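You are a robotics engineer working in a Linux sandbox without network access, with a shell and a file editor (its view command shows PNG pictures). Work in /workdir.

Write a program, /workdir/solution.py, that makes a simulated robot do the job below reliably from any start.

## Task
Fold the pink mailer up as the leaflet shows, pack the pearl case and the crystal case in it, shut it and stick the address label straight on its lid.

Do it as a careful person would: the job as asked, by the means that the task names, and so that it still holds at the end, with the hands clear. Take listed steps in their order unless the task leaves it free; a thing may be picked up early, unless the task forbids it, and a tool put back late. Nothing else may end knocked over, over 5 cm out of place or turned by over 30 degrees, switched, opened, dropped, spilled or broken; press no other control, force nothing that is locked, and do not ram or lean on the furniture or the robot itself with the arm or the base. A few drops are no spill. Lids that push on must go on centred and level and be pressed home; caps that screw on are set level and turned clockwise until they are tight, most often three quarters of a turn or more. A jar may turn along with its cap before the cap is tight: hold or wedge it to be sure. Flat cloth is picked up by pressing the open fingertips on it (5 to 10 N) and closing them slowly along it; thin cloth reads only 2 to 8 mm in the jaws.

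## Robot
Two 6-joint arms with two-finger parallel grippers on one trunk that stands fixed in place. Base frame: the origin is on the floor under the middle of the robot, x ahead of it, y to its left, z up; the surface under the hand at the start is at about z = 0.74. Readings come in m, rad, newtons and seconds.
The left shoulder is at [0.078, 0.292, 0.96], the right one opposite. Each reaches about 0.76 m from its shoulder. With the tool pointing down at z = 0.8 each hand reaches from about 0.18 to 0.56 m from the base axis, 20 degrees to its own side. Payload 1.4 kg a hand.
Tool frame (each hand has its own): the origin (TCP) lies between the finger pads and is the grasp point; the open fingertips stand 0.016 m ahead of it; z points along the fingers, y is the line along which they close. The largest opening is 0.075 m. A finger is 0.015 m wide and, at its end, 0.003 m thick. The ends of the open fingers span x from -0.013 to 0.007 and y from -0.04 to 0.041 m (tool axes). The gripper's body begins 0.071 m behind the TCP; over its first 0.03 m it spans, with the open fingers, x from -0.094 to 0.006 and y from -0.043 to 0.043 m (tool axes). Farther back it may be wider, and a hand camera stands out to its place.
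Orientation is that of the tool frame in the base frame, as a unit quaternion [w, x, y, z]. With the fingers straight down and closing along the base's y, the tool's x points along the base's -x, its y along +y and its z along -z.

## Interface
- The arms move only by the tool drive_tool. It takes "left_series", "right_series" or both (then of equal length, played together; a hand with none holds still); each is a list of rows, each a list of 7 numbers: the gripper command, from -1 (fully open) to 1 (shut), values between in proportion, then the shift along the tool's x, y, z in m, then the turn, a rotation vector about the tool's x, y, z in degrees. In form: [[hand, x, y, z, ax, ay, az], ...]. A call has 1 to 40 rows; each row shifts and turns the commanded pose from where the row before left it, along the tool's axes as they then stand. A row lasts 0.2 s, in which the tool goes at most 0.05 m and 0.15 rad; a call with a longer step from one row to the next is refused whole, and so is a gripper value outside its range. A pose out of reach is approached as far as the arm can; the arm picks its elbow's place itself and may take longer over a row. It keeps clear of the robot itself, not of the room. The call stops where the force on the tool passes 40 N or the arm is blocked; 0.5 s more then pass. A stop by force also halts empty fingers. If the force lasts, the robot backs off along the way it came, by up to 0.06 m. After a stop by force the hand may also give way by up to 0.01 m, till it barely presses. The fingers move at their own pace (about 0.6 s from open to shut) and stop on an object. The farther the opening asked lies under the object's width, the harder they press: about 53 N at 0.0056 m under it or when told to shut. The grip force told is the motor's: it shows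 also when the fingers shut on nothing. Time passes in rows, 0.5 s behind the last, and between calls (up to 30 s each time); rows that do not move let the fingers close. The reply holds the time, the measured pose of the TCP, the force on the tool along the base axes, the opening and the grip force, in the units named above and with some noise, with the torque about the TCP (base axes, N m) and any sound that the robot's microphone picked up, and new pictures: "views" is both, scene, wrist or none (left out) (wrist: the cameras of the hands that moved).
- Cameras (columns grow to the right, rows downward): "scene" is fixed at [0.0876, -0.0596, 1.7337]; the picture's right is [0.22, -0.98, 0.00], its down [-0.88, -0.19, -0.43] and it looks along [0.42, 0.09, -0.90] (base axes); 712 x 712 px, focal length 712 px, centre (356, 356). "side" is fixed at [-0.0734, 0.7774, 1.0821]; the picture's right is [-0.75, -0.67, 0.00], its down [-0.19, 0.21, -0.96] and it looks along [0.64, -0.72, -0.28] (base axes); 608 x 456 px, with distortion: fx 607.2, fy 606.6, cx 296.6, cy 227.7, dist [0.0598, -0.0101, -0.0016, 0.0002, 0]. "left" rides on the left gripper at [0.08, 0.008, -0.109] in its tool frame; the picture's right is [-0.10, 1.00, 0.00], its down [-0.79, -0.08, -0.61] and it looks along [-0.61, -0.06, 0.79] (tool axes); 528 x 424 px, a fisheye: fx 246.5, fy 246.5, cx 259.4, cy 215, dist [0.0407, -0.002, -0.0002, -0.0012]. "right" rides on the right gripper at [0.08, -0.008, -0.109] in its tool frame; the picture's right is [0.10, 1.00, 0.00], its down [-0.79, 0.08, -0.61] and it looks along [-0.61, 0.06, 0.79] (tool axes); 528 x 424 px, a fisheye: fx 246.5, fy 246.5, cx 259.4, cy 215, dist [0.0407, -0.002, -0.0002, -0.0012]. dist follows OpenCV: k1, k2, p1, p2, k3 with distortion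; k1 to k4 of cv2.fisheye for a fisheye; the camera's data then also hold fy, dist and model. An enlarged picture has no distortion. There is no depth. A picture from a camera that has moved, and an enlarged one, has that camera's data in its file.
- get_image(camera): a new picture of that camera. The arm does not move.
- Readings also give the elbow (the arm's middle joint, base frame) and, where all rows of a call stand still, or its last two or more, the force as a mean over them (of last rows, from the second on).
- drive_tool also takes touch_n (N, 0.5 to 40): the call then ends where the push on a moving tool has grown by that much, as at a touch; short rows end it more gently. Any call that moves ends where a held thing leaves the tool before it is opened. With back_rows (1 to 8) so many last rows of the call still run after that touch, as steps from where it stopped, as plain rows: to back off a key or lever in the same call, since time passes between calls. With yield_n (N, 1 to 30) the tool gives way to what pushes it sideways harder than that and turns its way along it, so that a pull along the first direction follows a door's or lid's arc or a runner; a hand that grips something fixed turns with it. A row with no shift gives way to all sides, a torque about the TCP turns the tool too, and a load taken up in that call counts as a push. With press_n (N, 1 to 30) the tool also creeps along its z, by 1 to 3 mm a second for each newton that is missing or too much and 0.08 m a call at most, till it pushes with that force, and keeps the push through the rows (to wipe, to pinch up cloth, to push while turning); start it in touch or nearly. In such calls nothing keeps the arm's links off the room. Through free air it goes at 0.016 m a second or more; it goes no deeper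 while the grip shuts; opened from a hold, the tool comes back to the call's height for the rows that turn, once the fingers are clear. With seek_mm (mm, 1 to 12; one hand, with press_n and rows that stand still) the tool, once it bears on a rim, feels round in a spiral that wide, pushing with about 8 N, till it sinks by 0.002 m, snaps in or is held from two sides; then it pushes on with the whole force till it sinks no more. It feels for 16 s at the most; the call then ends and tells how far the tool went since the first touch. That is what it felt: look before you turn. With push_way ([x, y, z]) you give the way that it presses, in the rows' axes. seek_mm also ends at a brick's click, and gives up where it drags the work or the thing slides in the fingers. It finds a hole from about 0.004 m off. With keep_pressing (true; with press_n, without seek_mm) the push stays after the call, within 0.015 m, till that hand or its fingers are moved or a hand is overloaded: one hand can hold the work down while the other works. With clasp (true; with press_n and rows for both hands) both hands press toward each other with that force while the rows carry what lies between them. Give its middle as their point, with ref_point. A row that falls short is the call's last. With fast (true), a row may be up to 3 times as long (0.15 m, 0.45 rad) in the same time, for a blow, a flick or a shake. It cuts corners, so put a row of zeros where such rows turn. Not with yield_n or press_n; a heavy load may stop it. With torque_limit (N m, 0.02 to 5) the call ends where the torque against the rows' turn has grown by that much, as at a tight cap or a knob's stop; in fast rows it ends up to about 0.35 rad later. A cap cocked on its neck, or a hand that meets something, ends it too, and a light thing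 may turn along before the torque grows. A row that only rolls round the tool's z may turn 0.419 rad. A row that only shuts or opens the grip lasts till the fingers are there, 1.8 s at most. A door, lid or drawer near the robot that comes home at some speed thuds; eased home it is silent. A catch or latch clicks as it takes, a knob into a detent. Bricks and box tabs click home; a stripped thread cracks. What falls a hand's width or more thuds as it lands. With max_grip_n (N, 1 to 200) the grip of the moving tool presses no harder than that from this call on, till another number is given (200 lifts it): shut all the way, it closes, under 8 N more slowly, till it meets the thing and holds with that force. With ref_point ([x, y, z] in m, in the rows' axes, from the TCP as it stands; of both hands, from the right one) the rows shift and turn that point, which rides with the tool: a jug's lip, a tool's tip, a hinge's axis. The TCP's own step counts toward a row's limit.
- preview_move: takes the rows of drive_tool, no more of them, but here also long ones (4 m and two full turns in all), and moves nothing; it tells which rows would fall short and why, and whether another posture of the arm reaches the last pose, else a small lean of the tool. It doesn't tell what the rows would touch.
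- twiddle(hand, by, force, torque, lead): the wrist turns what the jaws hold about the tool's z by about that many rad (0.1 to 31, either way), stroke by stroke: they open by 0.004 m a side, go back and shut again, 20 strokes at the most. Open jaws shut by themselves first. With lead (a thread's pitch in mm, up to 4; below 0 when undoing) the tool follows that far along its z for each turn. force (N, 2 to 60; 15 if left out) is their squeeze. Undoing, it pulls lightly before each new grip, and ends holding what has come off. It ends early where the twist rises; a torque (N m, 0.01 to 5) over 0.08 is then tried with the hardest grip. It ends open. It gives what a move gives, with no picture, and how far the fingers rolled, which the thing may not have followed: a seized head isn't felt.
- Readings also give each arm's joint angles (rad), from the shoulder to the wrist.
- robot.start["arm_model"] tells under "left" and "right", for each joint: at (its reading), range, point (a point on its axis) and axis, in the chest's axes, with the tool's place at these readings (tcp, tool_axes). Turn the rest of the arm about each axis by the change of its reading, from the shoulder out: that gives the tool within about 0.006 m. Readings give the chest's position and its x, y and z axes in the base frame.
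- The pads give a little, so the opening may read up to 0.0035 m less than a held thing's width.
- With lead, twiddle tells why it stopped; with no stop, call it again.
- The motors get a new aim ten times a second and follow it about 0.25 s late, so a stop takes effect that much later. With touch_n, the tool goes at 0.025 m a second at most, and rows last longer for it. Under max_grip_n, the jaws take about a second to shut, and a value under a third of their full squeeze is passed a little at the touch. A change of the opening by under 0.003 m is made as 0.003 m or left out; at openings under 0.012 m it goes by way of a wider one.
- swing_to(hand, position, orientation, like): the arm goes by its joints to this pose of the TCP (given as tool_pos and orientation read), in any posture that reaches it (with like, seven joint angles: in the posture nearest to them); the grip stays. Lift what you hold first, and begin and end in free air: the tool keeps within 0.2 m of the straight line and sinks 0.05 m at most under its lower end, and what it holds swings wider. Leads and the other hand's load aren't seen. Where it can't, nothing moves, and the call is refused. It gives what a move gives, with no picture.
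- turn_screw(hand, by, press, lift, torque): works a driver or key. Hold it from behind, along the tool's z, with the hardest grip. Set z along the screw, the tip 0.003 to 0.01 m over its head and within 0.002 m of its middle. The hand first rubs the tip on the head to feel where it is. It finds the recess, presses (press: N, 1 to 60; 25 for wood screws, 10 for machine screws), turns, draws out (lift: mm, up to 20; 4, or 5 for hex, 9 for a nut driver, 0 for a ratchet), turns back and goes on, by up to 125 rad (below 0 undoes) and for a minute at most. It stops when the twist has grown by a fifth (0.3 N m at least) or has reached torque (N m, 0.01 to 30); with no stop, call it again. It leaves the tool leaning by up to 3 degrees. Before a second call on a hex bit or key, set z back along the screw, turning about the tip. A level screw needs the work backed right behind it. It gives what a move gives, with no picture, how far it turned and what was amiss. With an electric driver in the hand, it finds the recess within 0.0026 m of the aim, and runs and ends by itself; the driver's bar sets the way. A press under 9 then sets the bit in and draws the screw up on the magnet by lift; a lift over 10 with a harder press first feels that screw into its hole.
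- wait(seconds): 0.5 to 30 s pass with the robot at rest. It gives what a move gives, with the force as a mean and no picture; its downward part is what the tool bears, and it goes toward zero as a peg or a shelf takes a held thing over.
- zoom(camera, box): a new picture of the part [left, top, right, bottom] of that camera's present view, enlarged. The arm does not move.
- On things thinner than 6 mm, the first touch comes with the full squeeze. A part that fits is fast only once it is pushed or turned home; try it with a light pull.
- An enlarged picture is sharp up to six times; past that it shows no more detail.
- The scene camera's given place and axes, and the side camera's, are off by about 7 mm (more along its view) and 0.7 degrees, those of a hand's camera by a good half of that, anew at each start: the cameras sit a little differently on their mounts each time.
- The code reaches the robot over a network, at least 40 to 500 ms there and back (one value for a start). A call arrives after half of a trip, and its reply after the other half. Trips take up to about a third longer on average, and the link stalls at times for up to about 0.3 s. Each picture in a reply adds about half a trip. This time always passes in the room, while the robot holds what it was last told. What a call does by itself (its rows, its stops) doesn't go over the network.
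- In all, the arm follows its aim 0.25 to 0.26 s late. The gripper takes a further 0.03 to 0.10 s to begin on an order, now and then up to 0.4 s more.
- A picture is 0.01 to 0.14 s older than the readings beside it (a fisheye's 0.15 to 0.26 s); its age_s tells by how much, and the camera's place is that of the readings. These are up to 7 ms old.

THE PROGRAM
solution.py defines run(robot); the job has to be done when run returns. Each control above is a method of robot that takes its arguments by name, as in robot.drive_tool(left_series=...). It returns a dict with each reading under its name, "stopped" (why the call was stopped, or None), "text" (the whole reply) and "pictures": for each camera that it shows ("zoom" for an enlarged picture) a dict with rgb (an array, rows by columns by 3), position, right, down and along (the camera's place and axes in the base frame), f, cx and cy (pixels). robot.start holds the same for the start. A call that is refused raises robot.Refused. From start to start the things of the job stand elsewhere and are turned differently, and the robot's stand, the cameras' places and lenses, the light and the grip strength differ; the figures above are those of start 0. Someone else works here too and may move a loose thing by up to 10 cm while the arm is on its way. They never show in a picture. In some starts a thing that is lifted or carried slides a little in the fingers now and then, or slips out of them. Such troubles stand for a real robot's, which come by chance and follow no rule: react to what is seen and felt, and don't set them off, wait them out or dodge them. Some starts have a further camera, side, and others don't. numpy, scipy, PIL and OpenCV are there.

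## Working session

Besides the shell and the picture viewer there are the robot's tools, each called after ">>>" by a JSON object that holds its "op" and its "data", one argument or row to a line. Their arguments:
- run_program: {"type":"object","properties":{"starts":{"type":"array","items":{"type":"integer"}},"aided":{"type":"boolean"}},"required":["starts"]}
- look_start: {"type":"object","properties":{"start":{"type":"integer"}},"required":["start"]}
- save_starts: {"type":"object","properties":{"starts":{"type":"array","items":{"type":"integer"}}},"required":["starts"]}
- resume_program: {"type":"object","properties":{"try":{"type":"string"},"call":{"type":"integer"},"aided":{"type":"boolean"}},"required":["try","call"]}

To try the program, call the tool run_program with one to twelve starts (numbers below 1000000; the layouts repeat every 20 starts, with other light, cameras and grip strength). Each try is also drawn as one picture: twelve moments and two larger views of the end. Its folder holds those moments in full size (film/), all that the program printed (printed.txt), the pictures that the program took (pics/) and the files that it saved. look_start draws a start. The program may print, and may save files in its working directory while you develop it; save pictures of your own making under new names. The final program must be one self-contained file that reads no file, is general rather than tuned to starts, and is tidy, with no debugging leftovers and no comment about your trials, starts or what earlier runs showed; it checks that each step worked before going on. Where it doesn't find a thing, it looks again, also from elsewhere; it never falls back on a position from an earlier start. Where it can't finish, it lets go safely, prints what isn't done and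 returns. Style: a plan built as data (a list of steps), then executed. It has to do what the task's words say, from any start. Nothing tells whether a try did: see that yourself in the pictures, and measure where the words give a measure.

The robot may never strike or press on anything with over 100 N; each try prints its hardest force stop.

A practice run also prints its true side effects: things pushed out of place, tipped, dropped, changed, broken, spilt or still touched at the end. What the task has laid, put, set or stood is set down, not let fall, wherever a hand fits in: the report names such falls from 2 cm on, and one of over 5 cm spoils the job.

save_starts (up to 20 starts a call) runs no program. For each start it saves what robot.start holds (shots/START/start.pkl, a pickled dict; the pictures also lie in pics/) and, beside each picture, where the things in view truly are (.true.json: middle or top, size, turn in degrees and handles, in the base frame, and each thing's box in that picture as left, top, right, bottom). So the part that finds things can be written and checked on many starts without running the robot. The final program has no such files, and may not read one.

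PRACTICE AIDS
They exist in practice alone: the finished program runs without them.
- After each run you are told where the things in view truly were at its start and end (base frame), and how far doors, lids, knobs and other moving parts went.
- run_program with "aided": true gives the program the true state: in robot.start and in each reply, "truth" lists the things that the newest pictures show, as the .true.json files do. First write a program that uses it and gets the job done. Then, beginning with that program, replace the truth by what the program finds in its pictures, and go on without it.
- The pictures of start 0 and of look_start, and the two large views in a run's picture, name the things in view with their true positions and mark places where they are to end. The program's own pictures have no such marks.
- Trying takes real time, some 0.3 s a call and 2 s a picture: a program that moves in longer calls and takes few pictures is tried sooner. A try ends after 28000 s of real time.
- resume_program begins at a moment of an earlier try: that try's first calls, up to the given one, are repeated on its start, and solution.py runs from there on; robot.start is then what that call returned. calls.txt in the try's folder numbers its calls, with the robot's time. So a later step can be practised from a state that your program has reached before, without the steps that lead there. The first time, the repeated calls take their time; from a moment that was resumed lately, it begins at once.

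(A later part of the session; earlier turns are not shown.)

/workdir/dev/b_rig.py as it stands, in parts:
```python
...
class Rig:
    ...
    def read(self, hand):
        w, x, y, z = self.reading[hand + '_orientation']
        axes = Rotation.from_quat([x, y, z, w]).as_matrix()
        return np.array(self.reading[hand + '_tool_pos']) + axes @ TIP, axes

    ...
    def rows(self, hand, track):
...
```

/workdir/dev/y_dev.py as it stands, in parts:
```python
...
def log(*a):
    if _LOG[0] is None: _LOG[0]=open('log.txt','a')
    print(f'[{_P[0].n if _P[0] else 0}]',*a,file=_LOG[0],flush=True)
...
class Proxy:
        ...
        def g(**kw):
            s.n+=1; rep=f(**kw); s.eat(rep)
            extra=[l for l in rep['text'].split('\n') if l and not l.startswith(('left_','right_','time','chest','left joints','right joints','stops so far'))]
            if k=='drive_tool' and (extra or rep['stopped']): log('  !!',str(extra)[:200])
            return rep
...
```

```bash
cd /workdir/dev; cat > lk2.py <<'E'
import glob,re,sys
import numpy as np
for f in sorted(sum([glob.glob('../runs/'+a+'*/log.txt') for a in sys.argv[1:]],[])):
    L=open(f).read().split('\n'); step=None; rows=[]; done=False
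    for i,l in enumerate(L):
        m=re.search(r'=== step (\d+) (.*) cpu',l)
        if m: step=m[2]; done=False
        if step and 'lock the' in step and not done:
            m=re.search(r'\. (-?[\d.]+),(-?[\d.]+),([\d.]+) e (\S+) r (\S+) F (\S+) g(\d+) box (\S+) (\S+) o (\S+) t (\S+) i (\S+) sum \S+ ears (\S+) (\S+) f (\S+) b (\S+)',l)
            if m and int(m[7])>=56 and float(m[3])<43:
                F=[float(v) for v in m[6].split(',')]; o,t,ii=map(float,m.group(10,11,12))
                a=np.radians(np.cumsum([o,t,ii])); x=92+np.cos(a)@[54.6,5.8,52]
                if F[2]>8 and x>86.2:
                    bx=[float(v) for v in m[8].split(',')]; yaw=np.radians(float(m[9]))
                    p=np.array([float(m[1])-bx[0],float(m[2])-bx[1]]); p=np.array([[np.cos(yaw),np.sin(yaw)],[-np.sin(yaw),np.cos(yaw)]])@p
                    rows.append((step[9],abs(p[0]),p[1],float(m[3]),float(m[9]),F,t,float(m[15]),float(m[16]),m[4],m[5]))
                    if t>78: done=True
    last=None
    for s in 'lr':
        R=[r for r in rows if r[0]==s]
        if not R: continue
        ok=R[-1][6]>78
        bad=[r for r in R if r[6]<78 and r[5][2]>17]
        if bad: r=bad[0]; print(f[8:20],s,'no ',len(bad),f'x{r[1]:.0f} y{r[2]:.0f} z{r[3]:.0f} yaw{r[4]:.0f} F{r[5]} t{r[6]} f{r[7]} b{r[8]} e{r[9]} r{r[10]}', 'xs',' '.join(f'{q[1]:.0f}' for q in bad[::2][:8]))
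        if ok: r=R[-1]; print(f[8:20],s,'YES  ',f'x{r[1]:.0f} y{r[2]:.0f} z{r[3]:.0f} yaw{r[4]:.0f} F{r[5]} t{r[6]} f{r[7]} b{r[8]} e{r[9]} r{r[10]}')
E
python3 lk2.py 07 08 | sort -k2,3 | cut -c1-190
```

```text
070_start20/ l YES   x78 y-4 z40 yaw-1 F[2.0, 0.0, 10.0] t82.1 f84.5 b91.1 e3.0,-0.4,-4.3 r0.4,-1.3,0.7
073_start31/ l YES   x79 y-6 z36 yaw-0 F[3.0, -0.0, 18.0] t83.5 f83.3 b91.4 e4.4,-3.6,-8.6 r-0.6,-1.4,-0.3
073_start33/ l YES   x87 y1 z39 yaw-3 F[2.0, -1.0, 9.0] t83.8 f83.6 b89.9 e3.1,-0.2,-5.4 r-0.0,-1.2,0.4
073_start36/ l YES   x91 y0 z40 yaw-4 F[0.0, 1.0, 9.0] t84.6 f85.1 b89.7 e2.1,-0.8,-5.1 r-0.3,-1.2,0.7
077_start28/ l YES   x80 y-5 z39 yaw-2 F[3.0, -1.0, 12.0] t84.9 f83.0 b89.6 e3.4,-2.3,-5.7 r-0.4,-1.3,0.4
077_start37/ l YES   x84 y-8 z35 yaw-2 F[2.0, -1.0, 23.0] t85.4 f82.8 b90.9 e-2.8,-5.4,-9.6 r-0.7,-0.1,0.2
079_start37/ l YES   x81 y-3 z39 yaw-4 F[2.0, 1.0, 10.0] t81.1 f80.0 b91.2 e3.1,-3.6,-6.1 r-0.6,-1.3,0.4
080_start21/ l YES   x83 y-5 z37 yaw-4 F[0.0, -2.0, 24.0] t91.0 f86.5 b91.1 e-2.3,-3.2,-7.9 r-0.3,-0.1,0.8
080_start28/ l YES   x81 y-1 z38 yaw-4 F[1.0, -2.0, 13.0] t85.7 f84.3 b91.1 e1.3,-1.1,-6.2 r0.3,-0.9,0.8
080_start37/ l YES   x80 y-3 z39 yaw-3 F[1.0, 1.0, 9.0] t85.5 f87.9 b90.3 e2.0,-3.7,-6.1 r-0.9,-1.1,0.2
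080_start38/ l YES   x82 y0 z38 yaw-2 F[1.0, 0.0, 11.0] t84.5 f84.6 b90.6 e1.3,-1.8,-6.3 r-0.2,-1.0,0.4
083_start22/ l YES   x83 y-2 z40 yaw-4 F[2.0, -2.0, 14.0] t83.7 f83.2 b90.2 e3.9,-2.5,-4.8 r-0.6,-1.6,0.6
083_start30/ l YES   x83 y-10 z37 yaw-4 F[2.0, -0.0, 12.0] t84.8 f82.4 b91.4 e1.3,-4.6,-8.0 r-0.8,-0.7,0.2
083_start32/ l YES   x78 y-7 z35 yaw-3 F[3.0, -3.0, 19.0] t82.3 f77.7 b90.7 e2.3,-6.8,-9.7 r-0.8,-1.0,0.4
073_start21/ l no  4 x66 y6 z40 yaw-0 F[2.0, -3.0, 18.0] t71.1 f88.4 b91.6 e2.7,-1.3,-5.0 r-0.5,-1.4,0.7 xs 66 64
077_start21/ l no  6 x83 y-4 z39 yaw-2 F[1.0, -2.0, 22.0] t71.2 f82.7 b91.6 e0.6,-0.8,-5.2 r0.4,-0.5,1.0 xs 83 83 80
077_start37/ l no  10 x82 y-4 z39 yaw-2 F[2.0, -0.0, 18.0] t64.7 f79.8 b91.4 e1.2,-1.5,-6.0 r-0.1,-0.9,0.4 xs 82 81 81 81 83
078_start37/ l no  6 x85 y-6 z36 yaw-2 F[2.0, -0.0, 22.0] t70.6 f80.1 b91.5 e-1.0,-3.6,-8.8 r-0.3,-0.6,0.4 xs 85 81 83
079_start37/ l no  4 x83 y-2 z38 yaw-4 F[1.0, -0.0, 20.0] t67.2 f80.0 b91.2 e-0.7,-2.6,-6.6 r0.2,-0.4,0.7 xs 83 85
080_start21/ l no  1 x82 y-2 z40 yaw-4 F[1.0, -2.0, 20.0] t69.8 f86.5 b91.1 e-0.9,-0.6,-4.2 r0.2,-0.6,1.2 xs 82
083_start24/ l no  4 x78 y-8 z37 yaw-4 F[2.0, -0.0, 19.0] t72.2 f81.3 b92.3 e-1.6,-8.0,-7.8 r-0.8,-0.1,0.8 xs 78 79
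083_start30/ l no  20 x86 y-5 z36 yaw-4 F[2.0, -1.0, 22.0] t72.1 f85.8 b91.5 e-2.3,-4.5,-9.1 r-0.6,0.2,0.1 xs 86 87 87 84 85 85 84 85
083_start31/ l no  25 x80 y-2 z37 yaw-3 F[3.0, -4.0, 20.0] t71.5 f86.3 b91.3 e4.1,-2.5,-7.4 r-0.5,-1.6,0.6 xs 80 81 79 80 80 79 79 79
083_start38/ l no  21 x85 y-7 z36 yaw-5 F[2.0, -1.0, 19.0] t70.6 f85.9 b91.2 e-2.2,-0.4,-8.2 r0.4,-0.0,1.2 xs 85 84 84 83 85 85 85 83
073_start33/ r YES   x80 y13 z40 yaw-4 F[-3.0, 0.0, 12.0] t85.0 f88.7 b90.2 e-4.9,-0.3,-4.9 r0.4,1.9,-0.5
073_start36/ r YES   x77 y14 z37 yaw-3 F[-3.0, -1.0, 17.0] t87.5 f89.1 b90.0 e-5.1,-1.5,-7.2 r-0.0,1.6,0.5
077_start28/ r YES   x79 y2 z38 yaw0 F[-4.0, -1.0, 9.0] t83.7 f87.8 b90.3 e-7.5,-2.0,-6.7 r-1.0,2.4,0.1
077_start37/ r YES   x80 y-1 z40 yaw1 F[-2.0, 1.0, 12.0] t78.9 f90.4 b90.2 e-5.9,-2.1,-4.9 r-0.2,1.8,-0.5
079_start37/ r YES   x80 y8 z38 yaw2 F[-1.0, -1.0, 13.0] t84.0 f89.2 b90.1 e-5.2,-0.5,-6.1 r0.1,1.6,-0.5
080_start21/ r YES   x82 y11 z40 yaw0 F[-1.0, -1.0, 12.0] t85.0 f88.1 b90.3 e-5.6,-0.4,-5.1 r0.1,1.9,-1.0
080_start37/ r YES   x80 y13 z39 yaw-0 F[-3.0, -1.0, 11.0] t84.9 f89.7 b90.2 e-4.8,1.8,-5.6 r-0.2,1.8,-0.6
080_start38/ r YES   x82 y11 z39 yaw1 F[-2.0, -1.0, 11.0] t84.3 f87.9 b90.3 e-5.0,0.4,-5.9 r0.2,1.8,-0.5
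083_start22/ r YES   x81 y10 z39 yaw1 F[-3.0, -1.0, 12.0] t84.4 f89.6 b90.2 e-7.0,-1.0,-5.2 r0.1,2.5,-0.8
083_start30/ r YES   x82 y7 z38 yaw1 F[-2.0, 1.0, 13.0] t84.9 f89.5 b90.3 e-6.0,-1.2,-6.1 r0.2,2.0,-1.0
083_start32/ r YES   x84 y9 z39 yaw0 F[-3.0, 1.0, 12.0] t84.6 f89.5 b90.2 e-6.5,-1.0,-5.7 r-0.4,2.6,-1.1
```

```bash
cd /workdir/dev; grep -n "=== step 13" -A48 /workdir/runs/083_start24/log.txt | cut -d']' -f2- | cut -c1-175; grep -n "=== step 13" -A44 /workdir/runs/083_start32/log.txt | cut -d']' -f2- | cut -c1-175 | tail -34
```

```text
 === step 13 lock the left side wall cpu 57
   room [   0.332    0.001 -100.524] -> [  0.38   0.   -90.  ] rating 14
     . l L -40,-16,23 e -1,-4,-2 F 0.7,0.3,5.5 g2  | box -5,43,1 11 t0 
   look 375,-2,-91 d-5,-2,-1 e-0,-0,-0.7 q0.89 
   gR -0.8,0.9,0.0 q0.86
     . r L -45,-51,23 e -1,-4,-2 F 0.4,0.4,6.6 g2 | R 89,63,32 e -0,1,-0 F 0.8,0.4,0.5 g26  | box -0,0,1 1 t0 
     . r L -45,-51,23 e -1,-4,-2 F 0.6,-0.1,7.0 g2 | R 90,63,32 e 0,0,-0 F 0.5,-0.1,0.3 g2  | box -0,0,1 1 t0 
     . r L -45,-51,23 e -1,-3,-2 F 0.2,-0.6,6.9 g2 | R 91,29,27 e 2,-2,1 F 0.2,-2.8,6.6 g2  | box -1,0,1 1 t0 b=90
     . r L -45,-51,23 e -1,-3,-2 F 0.5,-0.1,7.4 g2 | R 90,28,25 e 1,-3,-1 F 1.2,-2.4,8.3 g2  | box -1,1,1 1 t0 
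     . l L -43,-53,93 e -1,-1,-2 F -0.8,-0.2,0.1 g24 | R 90,28,25 e 1,-3,-1 F -0.1,-2.7,10.1 g2 apart 20 | box -1,1,1 1 t0 f=85
     . r R 100,32,26 e 1,-1,-0 F -0.7,-0.1,7.6 g2  | box -0,2,1 2 t0 rbe=65
   look 376,-3,-89 d2,-1,1 e-1,-1,-0.5 q0.80 b=91 rbe=68/65
   gL -1.7,-0.6,0.0 q0.71
     . l R 100,28,26 e 1,-1,-0 F 0.5,0.2,7.1 g2 | L -211,-2,5 e -1,-2,-2 F -0.9,-0.3,0.1 g0  | box -1,1,1 0 t0 
    . -94.7,0.8,58.9 e -0.3,0.8,0.3 r 0.3,-0.7,-0.0 F -1,-0,2 g53 box -0.8,0.8,1.0 0.5 o 88.1 t 7.7 i 38.6 sum 46.3 ears 94.6 93.4 f 85.3 b 90.8
    . -80.3,2.9,49.4 e 1.2,2.9,2.9 r 0.8,-1.1,-0.0 F -2,-1,3 g44 box -0.8,0.8,1.0 0.5 o 90.6 t 24.5 i 54.2 sum 78.7 ears 94.6 93.5 f 85.3 b 90.8
    . -77.3,4.0,31.6 e 1.7,4.0,1.6 r 0.7,-1.4,0.5 F -1,-0,2 g34 box -0.8,0.8,1.0 0.5 o 89.1 t 68.0 i 63.0 sum 131.0 ears 94.6 93.5 f 85.3 b 90.8
    . -79.8,2.5,27.1 e 1.9,2.5,0.0 r 0.2,-1.0,0.2 F 0,-2,1 g23 box -0.8,-0.2,1.0 1.5 o 88.2 t 82.8 i 70.5 sum 153.3 ears 89.6 90.0 f 85.3 b 90.8
    . -83.7,1.1,27.0 e 1.8,1.1,-0.4 r 0.2,-1.0,0.3 F 0,-1,1 g15 box 0.2,-0.2,1.0 1.5 o 89.1 t 75.3 i 94.1 sum 169.4 ears 89.4 89.4 f 85.3 b 90.8
    . -86.4,2.0,25.9 e 2.1,2.0,-0.1 r 0.3,-1.1,0.2 F 2,-1,9 g7 box 0.2,-0.2,1.0 1.5 o 89.8 t 70.6 i 109.6 sum 180.2 ears 89.5 89.5 f 85.3 b 90.8
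    . -83.6,0.2,39.5 e 0.7,0.2,-2.5 r -0.3,-0.7,0.2 F -1,1,-2 g14 box -0.8,-1.2,2.0 0.5 o 88.7 t 64.2 i 99.2 sum 163.4 ears 89.5 89.4 f 85.3 b 90.8
    . -85.2,5.1,45.6 e -2.8,-0.5,-2.2 r -0.1,0.1,0.6 F 1,0,0 g30 box -1.8,0.8,2.0 -0.5 o 88.0 t 62.0 i 93.3 sum 155.3 ears 89.2 89.4 f 85.3 b 90.8
    . -81.8,12.4,49.0 e -1.9,1.3,-1.2 r 0.4,0.1,0.6 F -0,1,1 g48 box -2.8,3.8,1.0 -1.5 o 86.7 t 61.1 i 83.9 sum 145.0 ears 89.1 89.3 f 85.3 b 90.8
    . -80.0,14.6,47.3 e -2.1,-1.4,-3.4 r -0.4,-0.3,0.6 F -1,1,4 g51 box -3.7,5.9,1.0 -3.5 o 87.7 t 63.5 i 89.6 sum 153.1 ears 89.1 89.4 f 85.3 b 90.8
    . -80.5,13.9,42.8 e 0.7,0.2,-3.6 r 0.1,-0.8,0.1 F 1,-0,5 g58 box -3.7,5.9,1.0 -3.5 o 88.8 t 77.7 i 87.9 sum 165.6 ears 89.3 89.4 f 85.3 b 90.8
    . -80.1,14.5,41.8 e 6.4,1.2,-3.9 r 0.4,-2.9,1.1 F 3,-0,5 g58 box -4.7,5.9,1.0 -3.5 o 89.0 t 80.7 i 88.9 sum 169.6 ears 89.4 89.4 f 85.3 b 90.8
    . -79.9,13.0,38.7 e 6.7,-0.3,-5.9 r 0.3,-2.8,1.1 F 3,-3,16 g58 box -4.7,5.9,1.0 -3.5 o 89.0 t 80.7 i 88.9 sum 169.6 ears 89.4 89.4 f 85.3 b 90.8
    . -81.4,10.9,36.1 e 5.1,-2.4,-8.5 r -0.0,-2.6,1.1 F 4,-2,21 g58 box -4.7,5.9,1.0 -3.5 o 89.0 t 80.7 i 88.9 sum 169.6 ears 89.4 89.4 f 85.3 b 90.8
    . -82.3,9.3,32.1 e 4.2,-4.0,-12.5 r -0.4,-2.4,1.0 F 6,-2,26 g58 box -4.7,5.9,1.0 -3.5 o 89.0 t 80.7 i 88.8 sum 169.5 ears 89.4 89.4 f 85.3 b 90.8
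    . -78.4,16.5,46.2 e 1.6,1.2,-2.2 r 0.4,-0.4,-0.2 F 2,1,5 g54 box -4.7,5.9,1.0 -3.5 o 87.7 t 73.9 i 77.6 sum 151.5 ears 89.3 89.4 f 85.3 b 90.8
    . -80.0,14.4,48.4 e 0.9,-1.7,-2.3 r -0.4,-0.8,-0.0 F 1,1,4 g50 box -4.7,5.9,1.0 -3.5 o 87.3 t 62.5 i 86.8 sum 149.3 ears 89.1 89.3 f 85.3 b 90.8
    . -82.5,12.7,42.9 e 1.7,-1.0,-3.5 r -0.5,-0.9,-0.2 F 0,-0,6 g58 box -4.8,4.9,1.0 -3.5 o 88.9 t 77.3 i 89.5 sum 166.8 ears 89.3 89.4 f 85.3 b 90.8
    . -81.1,14.6,41.3 e 8.9,1.3,-4.4 r 0.4,-3.4,1.3 F 3,1,5 g58 box -4.7,5.9,1.0 -3.5 o 89.1 t 80.1 i 89.8 sum 169.9 ears 89.4 89.4 f 85.3 b 90.8
    . -81.4,13.2,38.5 e 8.6,-0.1,-6.2 r 0.3,-3.3,1.1 F 4,-3,18 g59 box -5.7,5.9,1.0 -3.5 o 89.1 t 80.1 i 89.8 sum 169.9 ears 89.4 89.4 f 85.3 b 90.8
    . -82.9,11.0,35.8 e 7.2,-2.3,-8.9 r -0.1,-3.0,1.2 F 5,-4,23 g59 box -5.7,5.9,1.0 -3.5 o 89.0 t 80.1 i 89.8 sum 169.9 ears 89.4 89.4 f 85.3 b 90.8
    . -83.4,9.5,32.0 e 6.6,-3.8,-12.7 r -0.2,-3.1,1.1 F 5,-2,26 g59 box -5.7,5.9,1.0 -3.5 o 89.0 t 80.1 i 89.7 sum 169.8 ears 89.4 89.4 f 85.3 b 90.8
    . -80.4,16.4,45.5 e 2.5,1.1,-2.9 r 0.4,-0.4,-0.2 F 2,1,3 g55 box -5.7,5.9,1.0 -4.5 o 87.9 t 73.2 i 80.9 sum 154.1 ears 89.4 89.4 f 85.3 b 90.8
    . -82.6,13.1,46.5 e 0.8,-3.0,-4.2 r -0.9,-0.8,0.1 F 0,-1,5 g52 box -5.7,5.9,1.0 -4.5 o 87.8 t 63.7 i 89.8 sum 153.5 ears 89.1 89.4 f 85.3 b 90.8
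    . -84.5,13.0,42.7 e 2.3,-0.7,-3.8 r -0.1,-1.3,0.0 F 0,0,5 g58 box -5.7,5.9,1.0 -3.5 o 88.9 t 77.2 i 89.9 sum 167.1 ears 89.3 89.4 f 85.3 b 90.8
    . -82.7,16.0,41.1 e 10.8,2.8,-4.7 r 0.5,-3.8,1.1 F 2,0,6 g58 box -6.7,7.9,1.0 -5.5 o 89.1 t 79.9 i 90.1 sum 170.0 ears 89.4 89.4 f 85.3 b 90.8
    . -82.2,14.3,38.5 e 11.3,1.1,-6.3 r 0.4,-3.8,0.9 F 4,-1,15 g58 box -6.7,7.9,1.0 -5.5 o 89.1 t 80.0 i 90.0 sum 170.0 ears 89.4 89.4 f 85.3 b 90.8
    . -83.8,12.1,35.9 e 9.8,-1.1,-8.9 r 0.2,-3.6,0.9 F 5,-3,21 g59 box -6.7,7.9,1.0 -5.5 o 89.1 t 80.0 i 90.0 sum 170.0 ears 89.4 89.4 f 85.3 b 90.8
    . -84.2,10.1,31.7 e 9.4,-3.1,-13.1 r -0.2,-3.5,0.8 F 5,0,24 g59 box -6.7,7.9,1.0 -5.5 o 89.1 t 80.0 i 90.0 sum 170.0 ears 89.4 89.4 f 85.3 b 90.8
    . -82.9,16.3,45.1 e 2.6,1.0,-3.3 r 0.0,-0.6,-0.4 F 2,2,3 g55 box -6.7,7.9,1.0 -5.5 o 88.0 t 73.0 i 82.1 sum 155.1 ears 89.4 89.4 f 85.3 b 90.8
    . -79.0,15.9,46.6 e -3.7,-0.2,-4.0 r -0.3,0.2,0.9 F -1,0,6 g51 box -6.7,7.9,1.0 -5.5 o 90.4 t 63.4 i 83.0 sum 146.4 ears 90.0 90.0 f 85.3 b 90.8
    . -79.7,13.9,42.9 e -0.9,0.1,-3.5 r 0.2,-0.4,0.4 F 0,1,3 g58 box -6.7,7.9,1.0 -5.5 o 90.4 t 75.8 i 83.7 sum 159.5 ears 90.0 90.0 f 85.3 b 90.8
    . -81.1,13.5,41.6 e 2.9,0.2,-4.0 r 0.0,-1.8,0.8 F 1,0,4 g58 box -6.7,7.9,1.0 -5.5 o 89.0 t 83.6 i 84.4 sum 168.0 ears 89.7 89.7 f 85.3 b 90.8
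    . -82.4,12.7,38.6 e 1.6,-0.7,-6.1 r 0.0,-1.4,1.0 F 3,-2,16 g58 box -6.7,7.9,1.0 -5.5 o 89.0 t 83.6 i 84.4 sum 168.0 ears 89.6 89.4 f 85.3 b 90.8
    . -83.2,11.1,36.4 e 0.8,-2.2,-8.2 r -0.1,-1.2,1.1 F 4,-3,22 g58 box -6.7,7.9,1.0 -5.5 o 89.0 t 83.7 i 84.4 sum 168.1 ears 89.6 89.4 f 85.3 b 90.8
   look 356,-20,-91 d-3,-2,-2 e-2,-2,-0.1 q0.79 b=90 rbe=64
   gL -3.5,0.2,0.0 q0.69
     . l R 98,33,24 e 3,-5,-2 F -0.1,0.2,6.3 g2 | L -210,-0,9 e -0,-0,2 F -0.8,-1.4,0.8 g0  | box -2,2,2 0 t0 
    . -94.2,-0.2,63.4 e 0.1,-0.2,4.8 r 0.4,-0.4,-0.2 F -1,-1,2 g53 box -1.7,1.4,1.0 0.1 o 88.0 t 7.7 i 38.6 sum 46.3 ears 94.8 93.7 f 85.9 b 90.4
    . -81.3,0.2,52.5 e 0.3,0.2,6.0 r 0.4,-0.6,-0.3 F -2,-1,3 g44 box -1.7,2.4,1.0 0.1 o 90.6 t 21.6 i 55.7 sum 77.3 ears 94.8 93.7 f 85.9 b 90.4
    . -76.4,2.8,36.4 e 2.6,2.8,6.4 r 0.9,-1.3,-0.2 F -1,-0,2 g34 box -1.7,2.4,1.0 0.1 o 90.5 t 49.8 i 75.9 sum 125.7 ears 94.8 94.2 f 85.9 b 90.4
    . -80.3,2.0,32.7 e 1.4,2.0,5.6 r 0.7,-0.9,-0.1 F 0,0,1 g23 box -0.7,1.5,1.0 0.1 o 87.5 t 48.6 i 101.5 sum 150.1 ears 89.4 89.6 f 85.9 b 90.4
    . -82.5,1.0,33.1 e 3.0,1.0,5.7 r 0.3,-1.2,-0.4 F 1,-1,0 g14 box -0.7,1.5,1.0 1.1 o 89.4 t 49.5 i 115.6 sum 165.1 ears 89.4 89.4 f 85.9 b 90.4
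    . -85.1,2.3,31.6 e 3.4,2.3,5.6 r 0.5,-1.0,-0.1 F -1,-0,2 g8 box -0.7,1.5,1.0 0.1 o 90.5 t 52.5 i 124.2 sum 176.7 ears 90.0 90.1 f 85.9 b 90.4
    . -83.1,-1.0,43.0 e 0.0,-1.0,1.0 r -0.2,-0.6,0.0 F 0,1,-2 g14 box -1.7,-0.6,3.0 1.1 o 89.3 t 41.4 i 119.1 sum 160.5 ears 89.4 89.4 f 85.9 b 90.4
    . -83.9,4.0,50.1 e -2.7,-1.6,2.3 r 0.0,0.0,0.4 F 1,0,-0 g30 box -2.7,2.4,2.0 0.1 o 88.2 t 38.7 i 107.0 sum 145.7 ears 89.2 89.4 f 85.9 b 90.4
    . -79.1,10.5,54.1 e -0.4,-0.6,3.9 r 0.3,-0.1,0.2 F 0,1,2 g48 box -4.8,5.4,1.0 -2.9 o 85.1 t 39.1 i 93.3 sum 132.4 ears 89.0 89.3 f 85.9 b 90.4
    . -80.5,13.1,51.4 e -3.8,-3.0,0.7 r -0.4,-0.0,0.3 F -1,-0,5 g51 box -5.9,8.4,1.0 -3.9 o 86.3 t 44.0 i 98.3 sum 142.3 ears 89.0 89.3 f 85.9 b 90.4
    . -78.8,11.8,46.0 e 1.3,-1.9,-0.5 r -0.3,-0.8,-0.1 F 1,1,2 g58 box -5.9,8.4,1.0 -3.9 o 88.2 t 46.0 i 108.1 sum 154.1 ears 89.2 89.4 f 85.9 b 90.4
    . -80.9,10.4,44.5 e 4.4,-2.9,-1.2 r -0.6,-1.7,0.4 F 1,0,2 g58 box -5.9,8.4,1.0 -3.9 o 90.1 t 49.3 i 122.1 sum 171.4 ears 89.6 89.6 f 85.9 b 90.4
    . -82.5,9.6,40.9 e 2.9,-3.7,-3.7 r -0.8,-1.8,0.1 F 3,-0,11 g58 box -5.9,8.4,1.0 -3.9 o 89.4 t 68.3 i 104.3 sum 172.6 ears 89.7 89.4 f 85.9 b 90.4
    . -83.0,8.3,39.0 e 2.3,-5.0,-5.6 r -1.1,-1.9,-0.2 F 4,0,15 g58 box -5.9,8.4,1.0 -3.9 o 89.3 t 75.6 i 97.2 sum 172.8 ears 89.6 89.4 f 85.9 b 90.4
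    . -85.1,6.2,36.4 e 0.3,-7.1,-8.2 r -1.4,-1.2,-0.2 F 3,-1,23 g59 box -5.9,8.4,1.0 -3.9 o 89.3 t 75.6 i 97.2 sum 172.8 ears 89.6 89.4 f 85.9 b 90.4
    . -79.6,10.8,47.8 e -0.8,-4.5,-0.6 r -0.6,0.1,-0.3 F 1,0,3 g55 box -5.9,8.4,1.0 -3.9 o 87.2 t 60.4 i 88.3 sum 148.7 ears 89.2 89.3 f 85.9 b 90.4
    . -78.7,11.7,52.1 e 1.0,-4.3,1.4 r -0.6,-0.8,0.2 F 1,1,5 g49 box -5.9,8.4,1.0 -3.9 o 85.3 t 50.0 i 87.7 sum 137.7 ears 88.8 89.2 f 85.9 b 90.4
    . -78.3,9.8,45.7 e 4.8,-3.9,-0.7 r -0.8,-1.7,-0.6 F 2,-0,2 g58 box -5.9,8.4,1.0 -3.9 o 87.5 t 51.6 i 98.9 sum 150.5 ears 89.1 89.3 f 85.9 b 90.4
    . -81.0,10.3,42.6 e 7.9,-3.0,-3.1 r -1.0,-2.8,-0.2 F 1,-1,3 g58 box -5.9,8.4,1.0 -3.9 o 89.4 t 60.6 i 109.3 sum 169.9 ears 89.4 89.4 f 85.9 b 90.4
    . -80.8,8.0,38.2 e 8.0,-5.3,-6.5 r -0.9,-2.7,-0.5 F 3,1,9 g59 box -5.9,8.4,1.0 -3.9 o 89.1 t 79.1 i 91.4 sum 170.5 ears 89.4 89.4 f 85.9 b 90.4
    . -81.8,7.4,36.9 e 7.0,-5.8,-7.8 r -1.0,-2.4,-0.3 F 3,-1,18 g59 box -5.9,8.4,1.0 -3.9 o 89.1 t 79.1 i 91.4 sum 170.5 ears 89.4 89.4 f 85.9 b 90.4
    . -83.6,5.4,35.0 e 5.3,-7.9,-9.6 r -1.2,-2.1,-0.3 F 4,-2,22 g59 box -5.9,8.4,1.0 -3.9 o 89.1 t 79.1 i 91.4 sum 170.5 ears 89.4 89.4 f 85.9 b 90.4
    . -78.8,11.5,47.9 e 3.0,-3.8,-0.5 r -0.7,-1.1,-0.9 F 2,1,3 g56 box -6.9,8.3,1.0 -3.9 o 86.7 t 61.2 i 83.7 sum 144.9 ears 89.0 89.3 f 85.9 b 90.4
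    . -80.1,14.0,51.6 e 2.1,-2.1,0.9 r -0.1,-1.2,-0.1 F 1,-1,6 g50 box -6.9,8.3,1.0 -3.9 o 85.3 t 49.7 i 88.2 sum 137.9 ears 88.8 89.2 f 85.9 b 90.4
    . -79.0,10.3,46.1 e 6.6,-3.5,-0.4 r -1.0,-2.2,-0.5 F 1,-0,2 g58 box -6.9,8.3,1.0 -3.9 o 87.4 t 52.6 i 97.2 sum 149.8 ears 89.1 89.3 f 85.9 b 90.4
    . -82.4,10.8,42.2 e 10.0,-2.4,-3.5 r -1.0,-3.3,-0.4 F 3,-0,2 g58 box -6.9,8.3,1.0 -3.9 o 89.6 t 64.7 i 108.8 sum 173.5 ears 89.4 89.5 f 85.9 b 90.4
    . -83.0,9.1,38.9 e 9.4,-4.1,-5.9 r -1.2,-3.1,-0.7 F 4,-2,11 g58 box -6.9,8.3,1.0 -4.9 o 89.3 t 74.6 i 98.9 sum 173.5 ears 89.4 89.4 f 85.9 b 90.4
    . -83.7,7.9,37.5 e 8.7,-5.3,-7.3 r -1.2,-2.8,-0.6 F 5,-3,18 g58 box -6.9,8.3,1.0 -4.9 o 89.3 t 74.7 i 98.9 sum 173.6 ears 89.4 89.4 f 85.9 b 90.4
    . -85.9,6.1,34.5 e 6.4,-7.1,-10.2 r -1.7,-2.2,-0.6 F 5,-6,25 g58 box -6.9,8.3,1.0 -4.9 o 89.3 t 74.7 i 98.9 sum 173.6 ears 89.4 89.4 f 85.9 b 90.4
    . -81.9,10.6,48.2 e 2.4,-4.7,-0.2 r -0.9,-1.0,-0.8 F 3,-0,2 g55 box -9.0,13.3,1.0 -7.9 o 86.4 t 59.3 i 81.9 sum 141.2 ears 88.8 89.4 f 85.9 b 90.4
    . -79.5,12.9,51.3 e -5.3,-3.1,0.6 r -0.4,0.3,0.4 F 0,1,3 g49 box -9.0,13.3,1.0 -6.9 o 85.3 t 55.4 i 79.9 sum 135.3 ears 88.6 89.4 f 85.9 b 90.4
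```

```bash
cd /workdir/dev; grep -n "=== step 13" -A56 /workdir/runs/080_start32/log.txt | cut -d']' -f2- | cut -c1-150 | tail -39; ls ../runs/083_start32/pics | sed -n '1,400p' | awk -F_ '{print $2}' | sort | uniq -c
```

```text
    . -81.7,0.1,29.7 e 3.8,0.1,2.3 r 0.2,-1.5,-0.1 F 0,-1,-1 g14 box -0.0,0.5,1.0 0.5 o 88.9 t 76.6 i 91.1 sum 167.7 ears 89.6 89.4 f 86.9 b 90.4
    . -84.7,1.4,28.7 e 3.8,1.4,2.7 r 0.2,-1.2,0.0 F -0,-1,5 g7 box -0.0,0.5,1.0 0.5 o 89.9 t 71.4 i 108.8 sum 180.2 ears 89.5 89.5 f 86.9 b 90.4
    . -82.6,-2.7,41.6 e -0.2,-2.7,-0.4 r -0.5,-0.4,0.0 F 1,-0,-2 g14 box -0.0,-0.5,3.0 1.5 o 88.9 t 60.8 i 103.8 sum 164.6 ears 89.5 89.4 f 86.9 b 90.
    . -81.7,2.4,46.5 e -1.1,-3.2,-1.4 r -0.4,0.2,0.6 F -1,-1,-1 g30 box -2.0,2.6,2.0 -0.5 o 89.8 t 56.1 i 97.3 sum 153.4 ears 89.5 89.5 f 86.9 b 90.4
    . -79.2,10.0,50.9 e -1.1,-1.1,0.7 r -0.2,0.2,0.1 F 0,0,0 g49 box -4.0,6.6,2.0 -2.5 o 88.1 t 56.4 i 84.1 sum 140.5 ears 90.0 90.0 f 86.9 b 90.4
    . -77.7,13.6,47.8 e -3.2,-2.5,-2.9 r -0.4,0.2,0.6 F -1,-2,8 g49 box -4.9,9.6,1.0 -4.5 o 90.4 t 60.2 i 88.7 sum 148.9 ears 90.0 90.0 f 86.9 b 90.4
    . -77.7,11.5,43.6 e 0.3,-2.2,-2.8 r -0.3,-0.5,-0.3 F -1,-0,1 g58 box -4.9,9.6,1.0 -5.5 o 90.3 t 68.3 i 90.2 sum 158.5 ears 90.0 90.0 f 86.9 b 90.4
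    . -80.7,9.3,41.7 e 2.6,-4.0,-4.0 r -0.5,-1.2,0.0 F -1,-0,3 g58 box -4.9,9.6,1.0 -5.5 o 89.3 t 74.8 i 98.6 sum 173.4 ears 89.7 89.4 f 86.9 b 90.4
    . -81.9,8.4,39.7 e 1.4,-4.9,-5.0 r -0.7,-0.9,0.3 F 1,0,12 g58 box -5.9,9.6,1.0 -5.5 o 89.3 t 74.8 i 98.5 sum 173.3 ears 89.7 89.4 f 86.9 b 90.4
    . -83.2,7.7,37.9 e 0.0,-5.6,-6.7 r -0.3,-0.8,0.4 F 2,-1,18 g58 box -5.9,9.6,1.0 -5.5 o 89.3 t 74.9 i 98.5 sum 173.4 ears 89.6 89.4 f 86.9 b 90.4
    . -85.3,5.6,36.0 e -2.1,-7.7,-8.6 r -0.8,-0.2,0.5 F 2,-1,24 g59 box -5.9,9.6,1.0 -5.5 o 89.3 t 74.9 i 98.5 sum 173.4 ears 89.6 89.4 f 86.9 b 90.4
    . -78.3,10.9,45.9 e -1.6,-4.4,-2.5 r -0.4,0.3,-0.3 F 1,-2,8 g55 box -5.9,9.6,1.0 -5.5 o 87.6 t 72.5 i 76.0 sum 148.5 ears 89.0 89.4 f 86.9 b 90.4
    . -74.8,14.0,49.8 e -0.3,-2.1,-0.9 r -0.1,-0.2,0.2 F -1,-2,8 g49 box -5.9,10.6,1.0 -5.5 o 90.4 t 63.4 i 74.4 sum 137.8 ears 90.1 90.0 f 86.9 b 90.
    . -77.2,10.5,44.3 e 0.7,-3.3,-2.1 r -0.3,-0.6,-0.4 F -0,0,3 g58 box -5.9,11.6,1.0 -5.5 o 87.7 t 66.7 i 85.5 sum 152.2 ears 89.1 90.0 f 86.9 b 90.4
    . -81.4,9.4,41.9 e 3.3,-3.8,-3.9 r -0.6,-1.5,0.3 F 0,0,2 g58 box -5.9,11.6,1.0 -5.5 o 89.4 t 74.2 i 99.8 sum 174.0 ears 89.4 89.4 f 86.9 b 90.4
    . -83.3,8.8,39.6 e 1.5,-4.4,-5.2 r -0.4,-1.6,0.5 F 1,-1,12 g58 box -5.9,10.6,1.0 -6.5 o 89.4 t 74.2 i 99.7 sum 173.9 ears 89.4 89.4 f 86.9 b 90.4
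    . -84.4,7.8,37.9 e 0.4,-5.3,-6.8 r -0.6,-1.2,0.5 F 3,-3,19 g58 box -5.9,10.6,1.0 -6.5 o 89.4 t 74.2 i 99.7 sum 173.9 ears 89.4 89.4 f 86.9 b 90.4
    . -86.1,5.9,35.9 e -1.4,-7.3,-8.9 r -0.8,-0.7,0.5 F 2,-3,25 g58 box -5.9,10.6,1.0 -6.5 o 89.4 t 74.2 i 99.7 sum 173.9 ears 89.4 89.4 f 86.9 b 90.4
    . -77.8,12.5,46.7 e -1.2,-2.8,-1.7 r -0.3,0.8,-0.4 F 1,-0,6 g55 box -5.9,11.6,1.0 -6.5 o 87.7 t 69.8 i 76.0 sum 145.8 ears 89.0 89.4 f 86.9 b 90.4
    . -76.5,14.8,50.1 e -2.0,-1.3,-0.6 r 0.1,-0.1,0.5 F -0,-2,8 g49 box -6.9,11.6,1.0 -6.5 o 88.1 t 64.6 i 73.1 sum 137.7 ears 89.1 89.4 f 86.9 b 90.4
    . -76.7,12.2,44.1 e 1.2,-1.6,-2.3 r -0.2,-0.6,-0.5 F -1,0,2 g58 box -6.9,12.6,1.0 -6.5 o 87.9 t 65.5 i 84.9 sum 150.4 ears 89.1 89.4 f 86.9 b 90.4
    . -79.6,11.0,41.8 e 2.7,-2.4,-3.8 r -0.4,-1.0,-0.0 F 1,0,4 g58 box -6.9,12.6,1.0 -6.5 o 88.8 t 71.2 i 92.8 sum 164.0 ears 89.2 89.4 f 86.9 b 90.4
    . -80.5,10.1,39.0 e 1.7,-3.3,-5.6 r -0.7,-0.7,-0.2 F 1,0,10 g59 box -6.9,12.6,1.0 -6.5 o 88.8 t 81.2 i 83.7 sum 164.9 ears 89.2 89.4 f 86.9 b 90.4
    . -81.8,9.6,38.0 e 0.4,-3.8,-6.6 r -0.6,-0.8,-0.4 F 2,2,17 g58 box -6.9,12.6,1.0 -6.5 o 88.9 t 82.3 i 83.0 sum 165.3 ears 89.2 89.4 f 86.9 b 90.4
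    . -84.2,7.7,35.1 e -2.0,-5.7,-9.5 r -1.0,-0.4,-0.4 F 3,1,26 g58 box -6.9,12.6,1.0 -6.5 o 88.9 t 83.7 i 81.8 sum 165.5 ears 89.3 89.4 f 86.9 b 90.4
    . -77.9,11.6,46.2 e -1.2,-3.7,-2.2 r -0.2,0.8,-0.4 F 2,-2,8 g55 box -6.9,11.6,1.0 -6.5 o 87.7 t 74.3 i 70.4 sum 144.7 ears 89.0 89.4 f 86.9 b 90.4
    . -74.7,14.1,49.3 e -0.1,-2.0,-1.4 r -0.1,0.1,0.2 F -2,-2,7 g50 box -6.9,12.6,1.0 -6.5 o 90.5 t 73.9 i 63.6 sum 137.5 ears 90.1 90.0 f 86.9 b 90.4
    . -77.3,11.4,44.3 e 0.6,-2.4,-2.1 r -0.2,-0.5,-0.4 F -1,1,2 g58 box -6.9,12.6,1.0 -6.5 o 87.8 t 70.0 i 79.5 sum 149.5 ears 89.0 90.0 f 86.9 b 90.4
    . -81.1,9.9,40.8 e 5.1,-3.2,-5.2 r -1.1,-1.8,-0.2 F 0,1,2 g58 box -6.9,12.6,1.0 -7.5 o 89.1 t 77.9 i 93.1 sum 171.0 ears 89.4 89.4 f 86.9 b 90.4
    . -80.3,8.8,37.0 e 5.9,-4.4,-7.9 r -1.4,-1.9,-0.8 F 1,3,13 g57 box -6.9,12.6,1.0 -7.5 o 89.2 t 74.4 i 96.6 sum 171.0 ears 89.3 89.4 f 86.9 b 90.4
    . -81.1,7.0,32.6 e 5.2,-6.2,-12.3 r -2.1,-2.0,-1.2 F 1,2,19 g57 box -6.9,12.6,1.0 -7.5 o 89.2 t 71.7 i 99.2 sum 170.9 ears 89.3 89.4 f 86.9 b 90.4
    . -81.5,5.6,30.6 e 4.8,-7.5,-14.3 r -2.8,-2.0,-1.3 F 2,5,24 g56 box -6.9,12.6,1.0 -6.5 o 89.2 t 69.3 i 101.4 sum 170.7 ears 89.3 89.4 f 86.9 b 90.
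    . -73.6,9.5,43.5 e 3.0,-5.8,-5.0 r -1.7,-0.5,-1.1 F 3,0,2 g54 box -7.9,12.6,1.0 -7.5 o 87.4 t 63.4 i 76.5 sum 139.9 ears 88.8 89.4 f 86.9 b 90.4
     . l R 98,32,24 e -0,-2,-2 F -0.1,-0.3,6.4 g2 | L -74,12,88 e 1,-0,-1 F 0.5,-0.0,-0.3 g54  | box -8,13,1 -7 t0 lbe=89 lfe=85 li=64 lo=52 lt=48 rbe
   look 365,-17,-97 d10,5,-7 e-2,-3,0.4 q0.72 f=81 lbe=94/89 lo=52 lt=38 li=72 rfe=101/97 rbe=58/55
   TROUBLE the left wall has not clicked home
   look 365,-16,-97 d0,0,0 e-2,-2,0.4 q0.72 b=90 lbe=94/89 lo=53 lt=38 li=72
     . r R 98,32,24 e -1,-1,-2 F -0.5,-0.7,7.4 g2  | box -3,2,2 -0 t0 f=80 rbe=62
   look 365,-17,-97 d-0,-0,-0 e-2,-3,0.1 q0.72 b=90 lbe=94/89 rbe=64 ri=25/19
     58 left.json
     58 left.png
     51 right.json
     51 right.png
      7 scene.json
      7 scene.png
      6 side.json
      6 side.png
     78 zoom.json
     78 zoom.png
```

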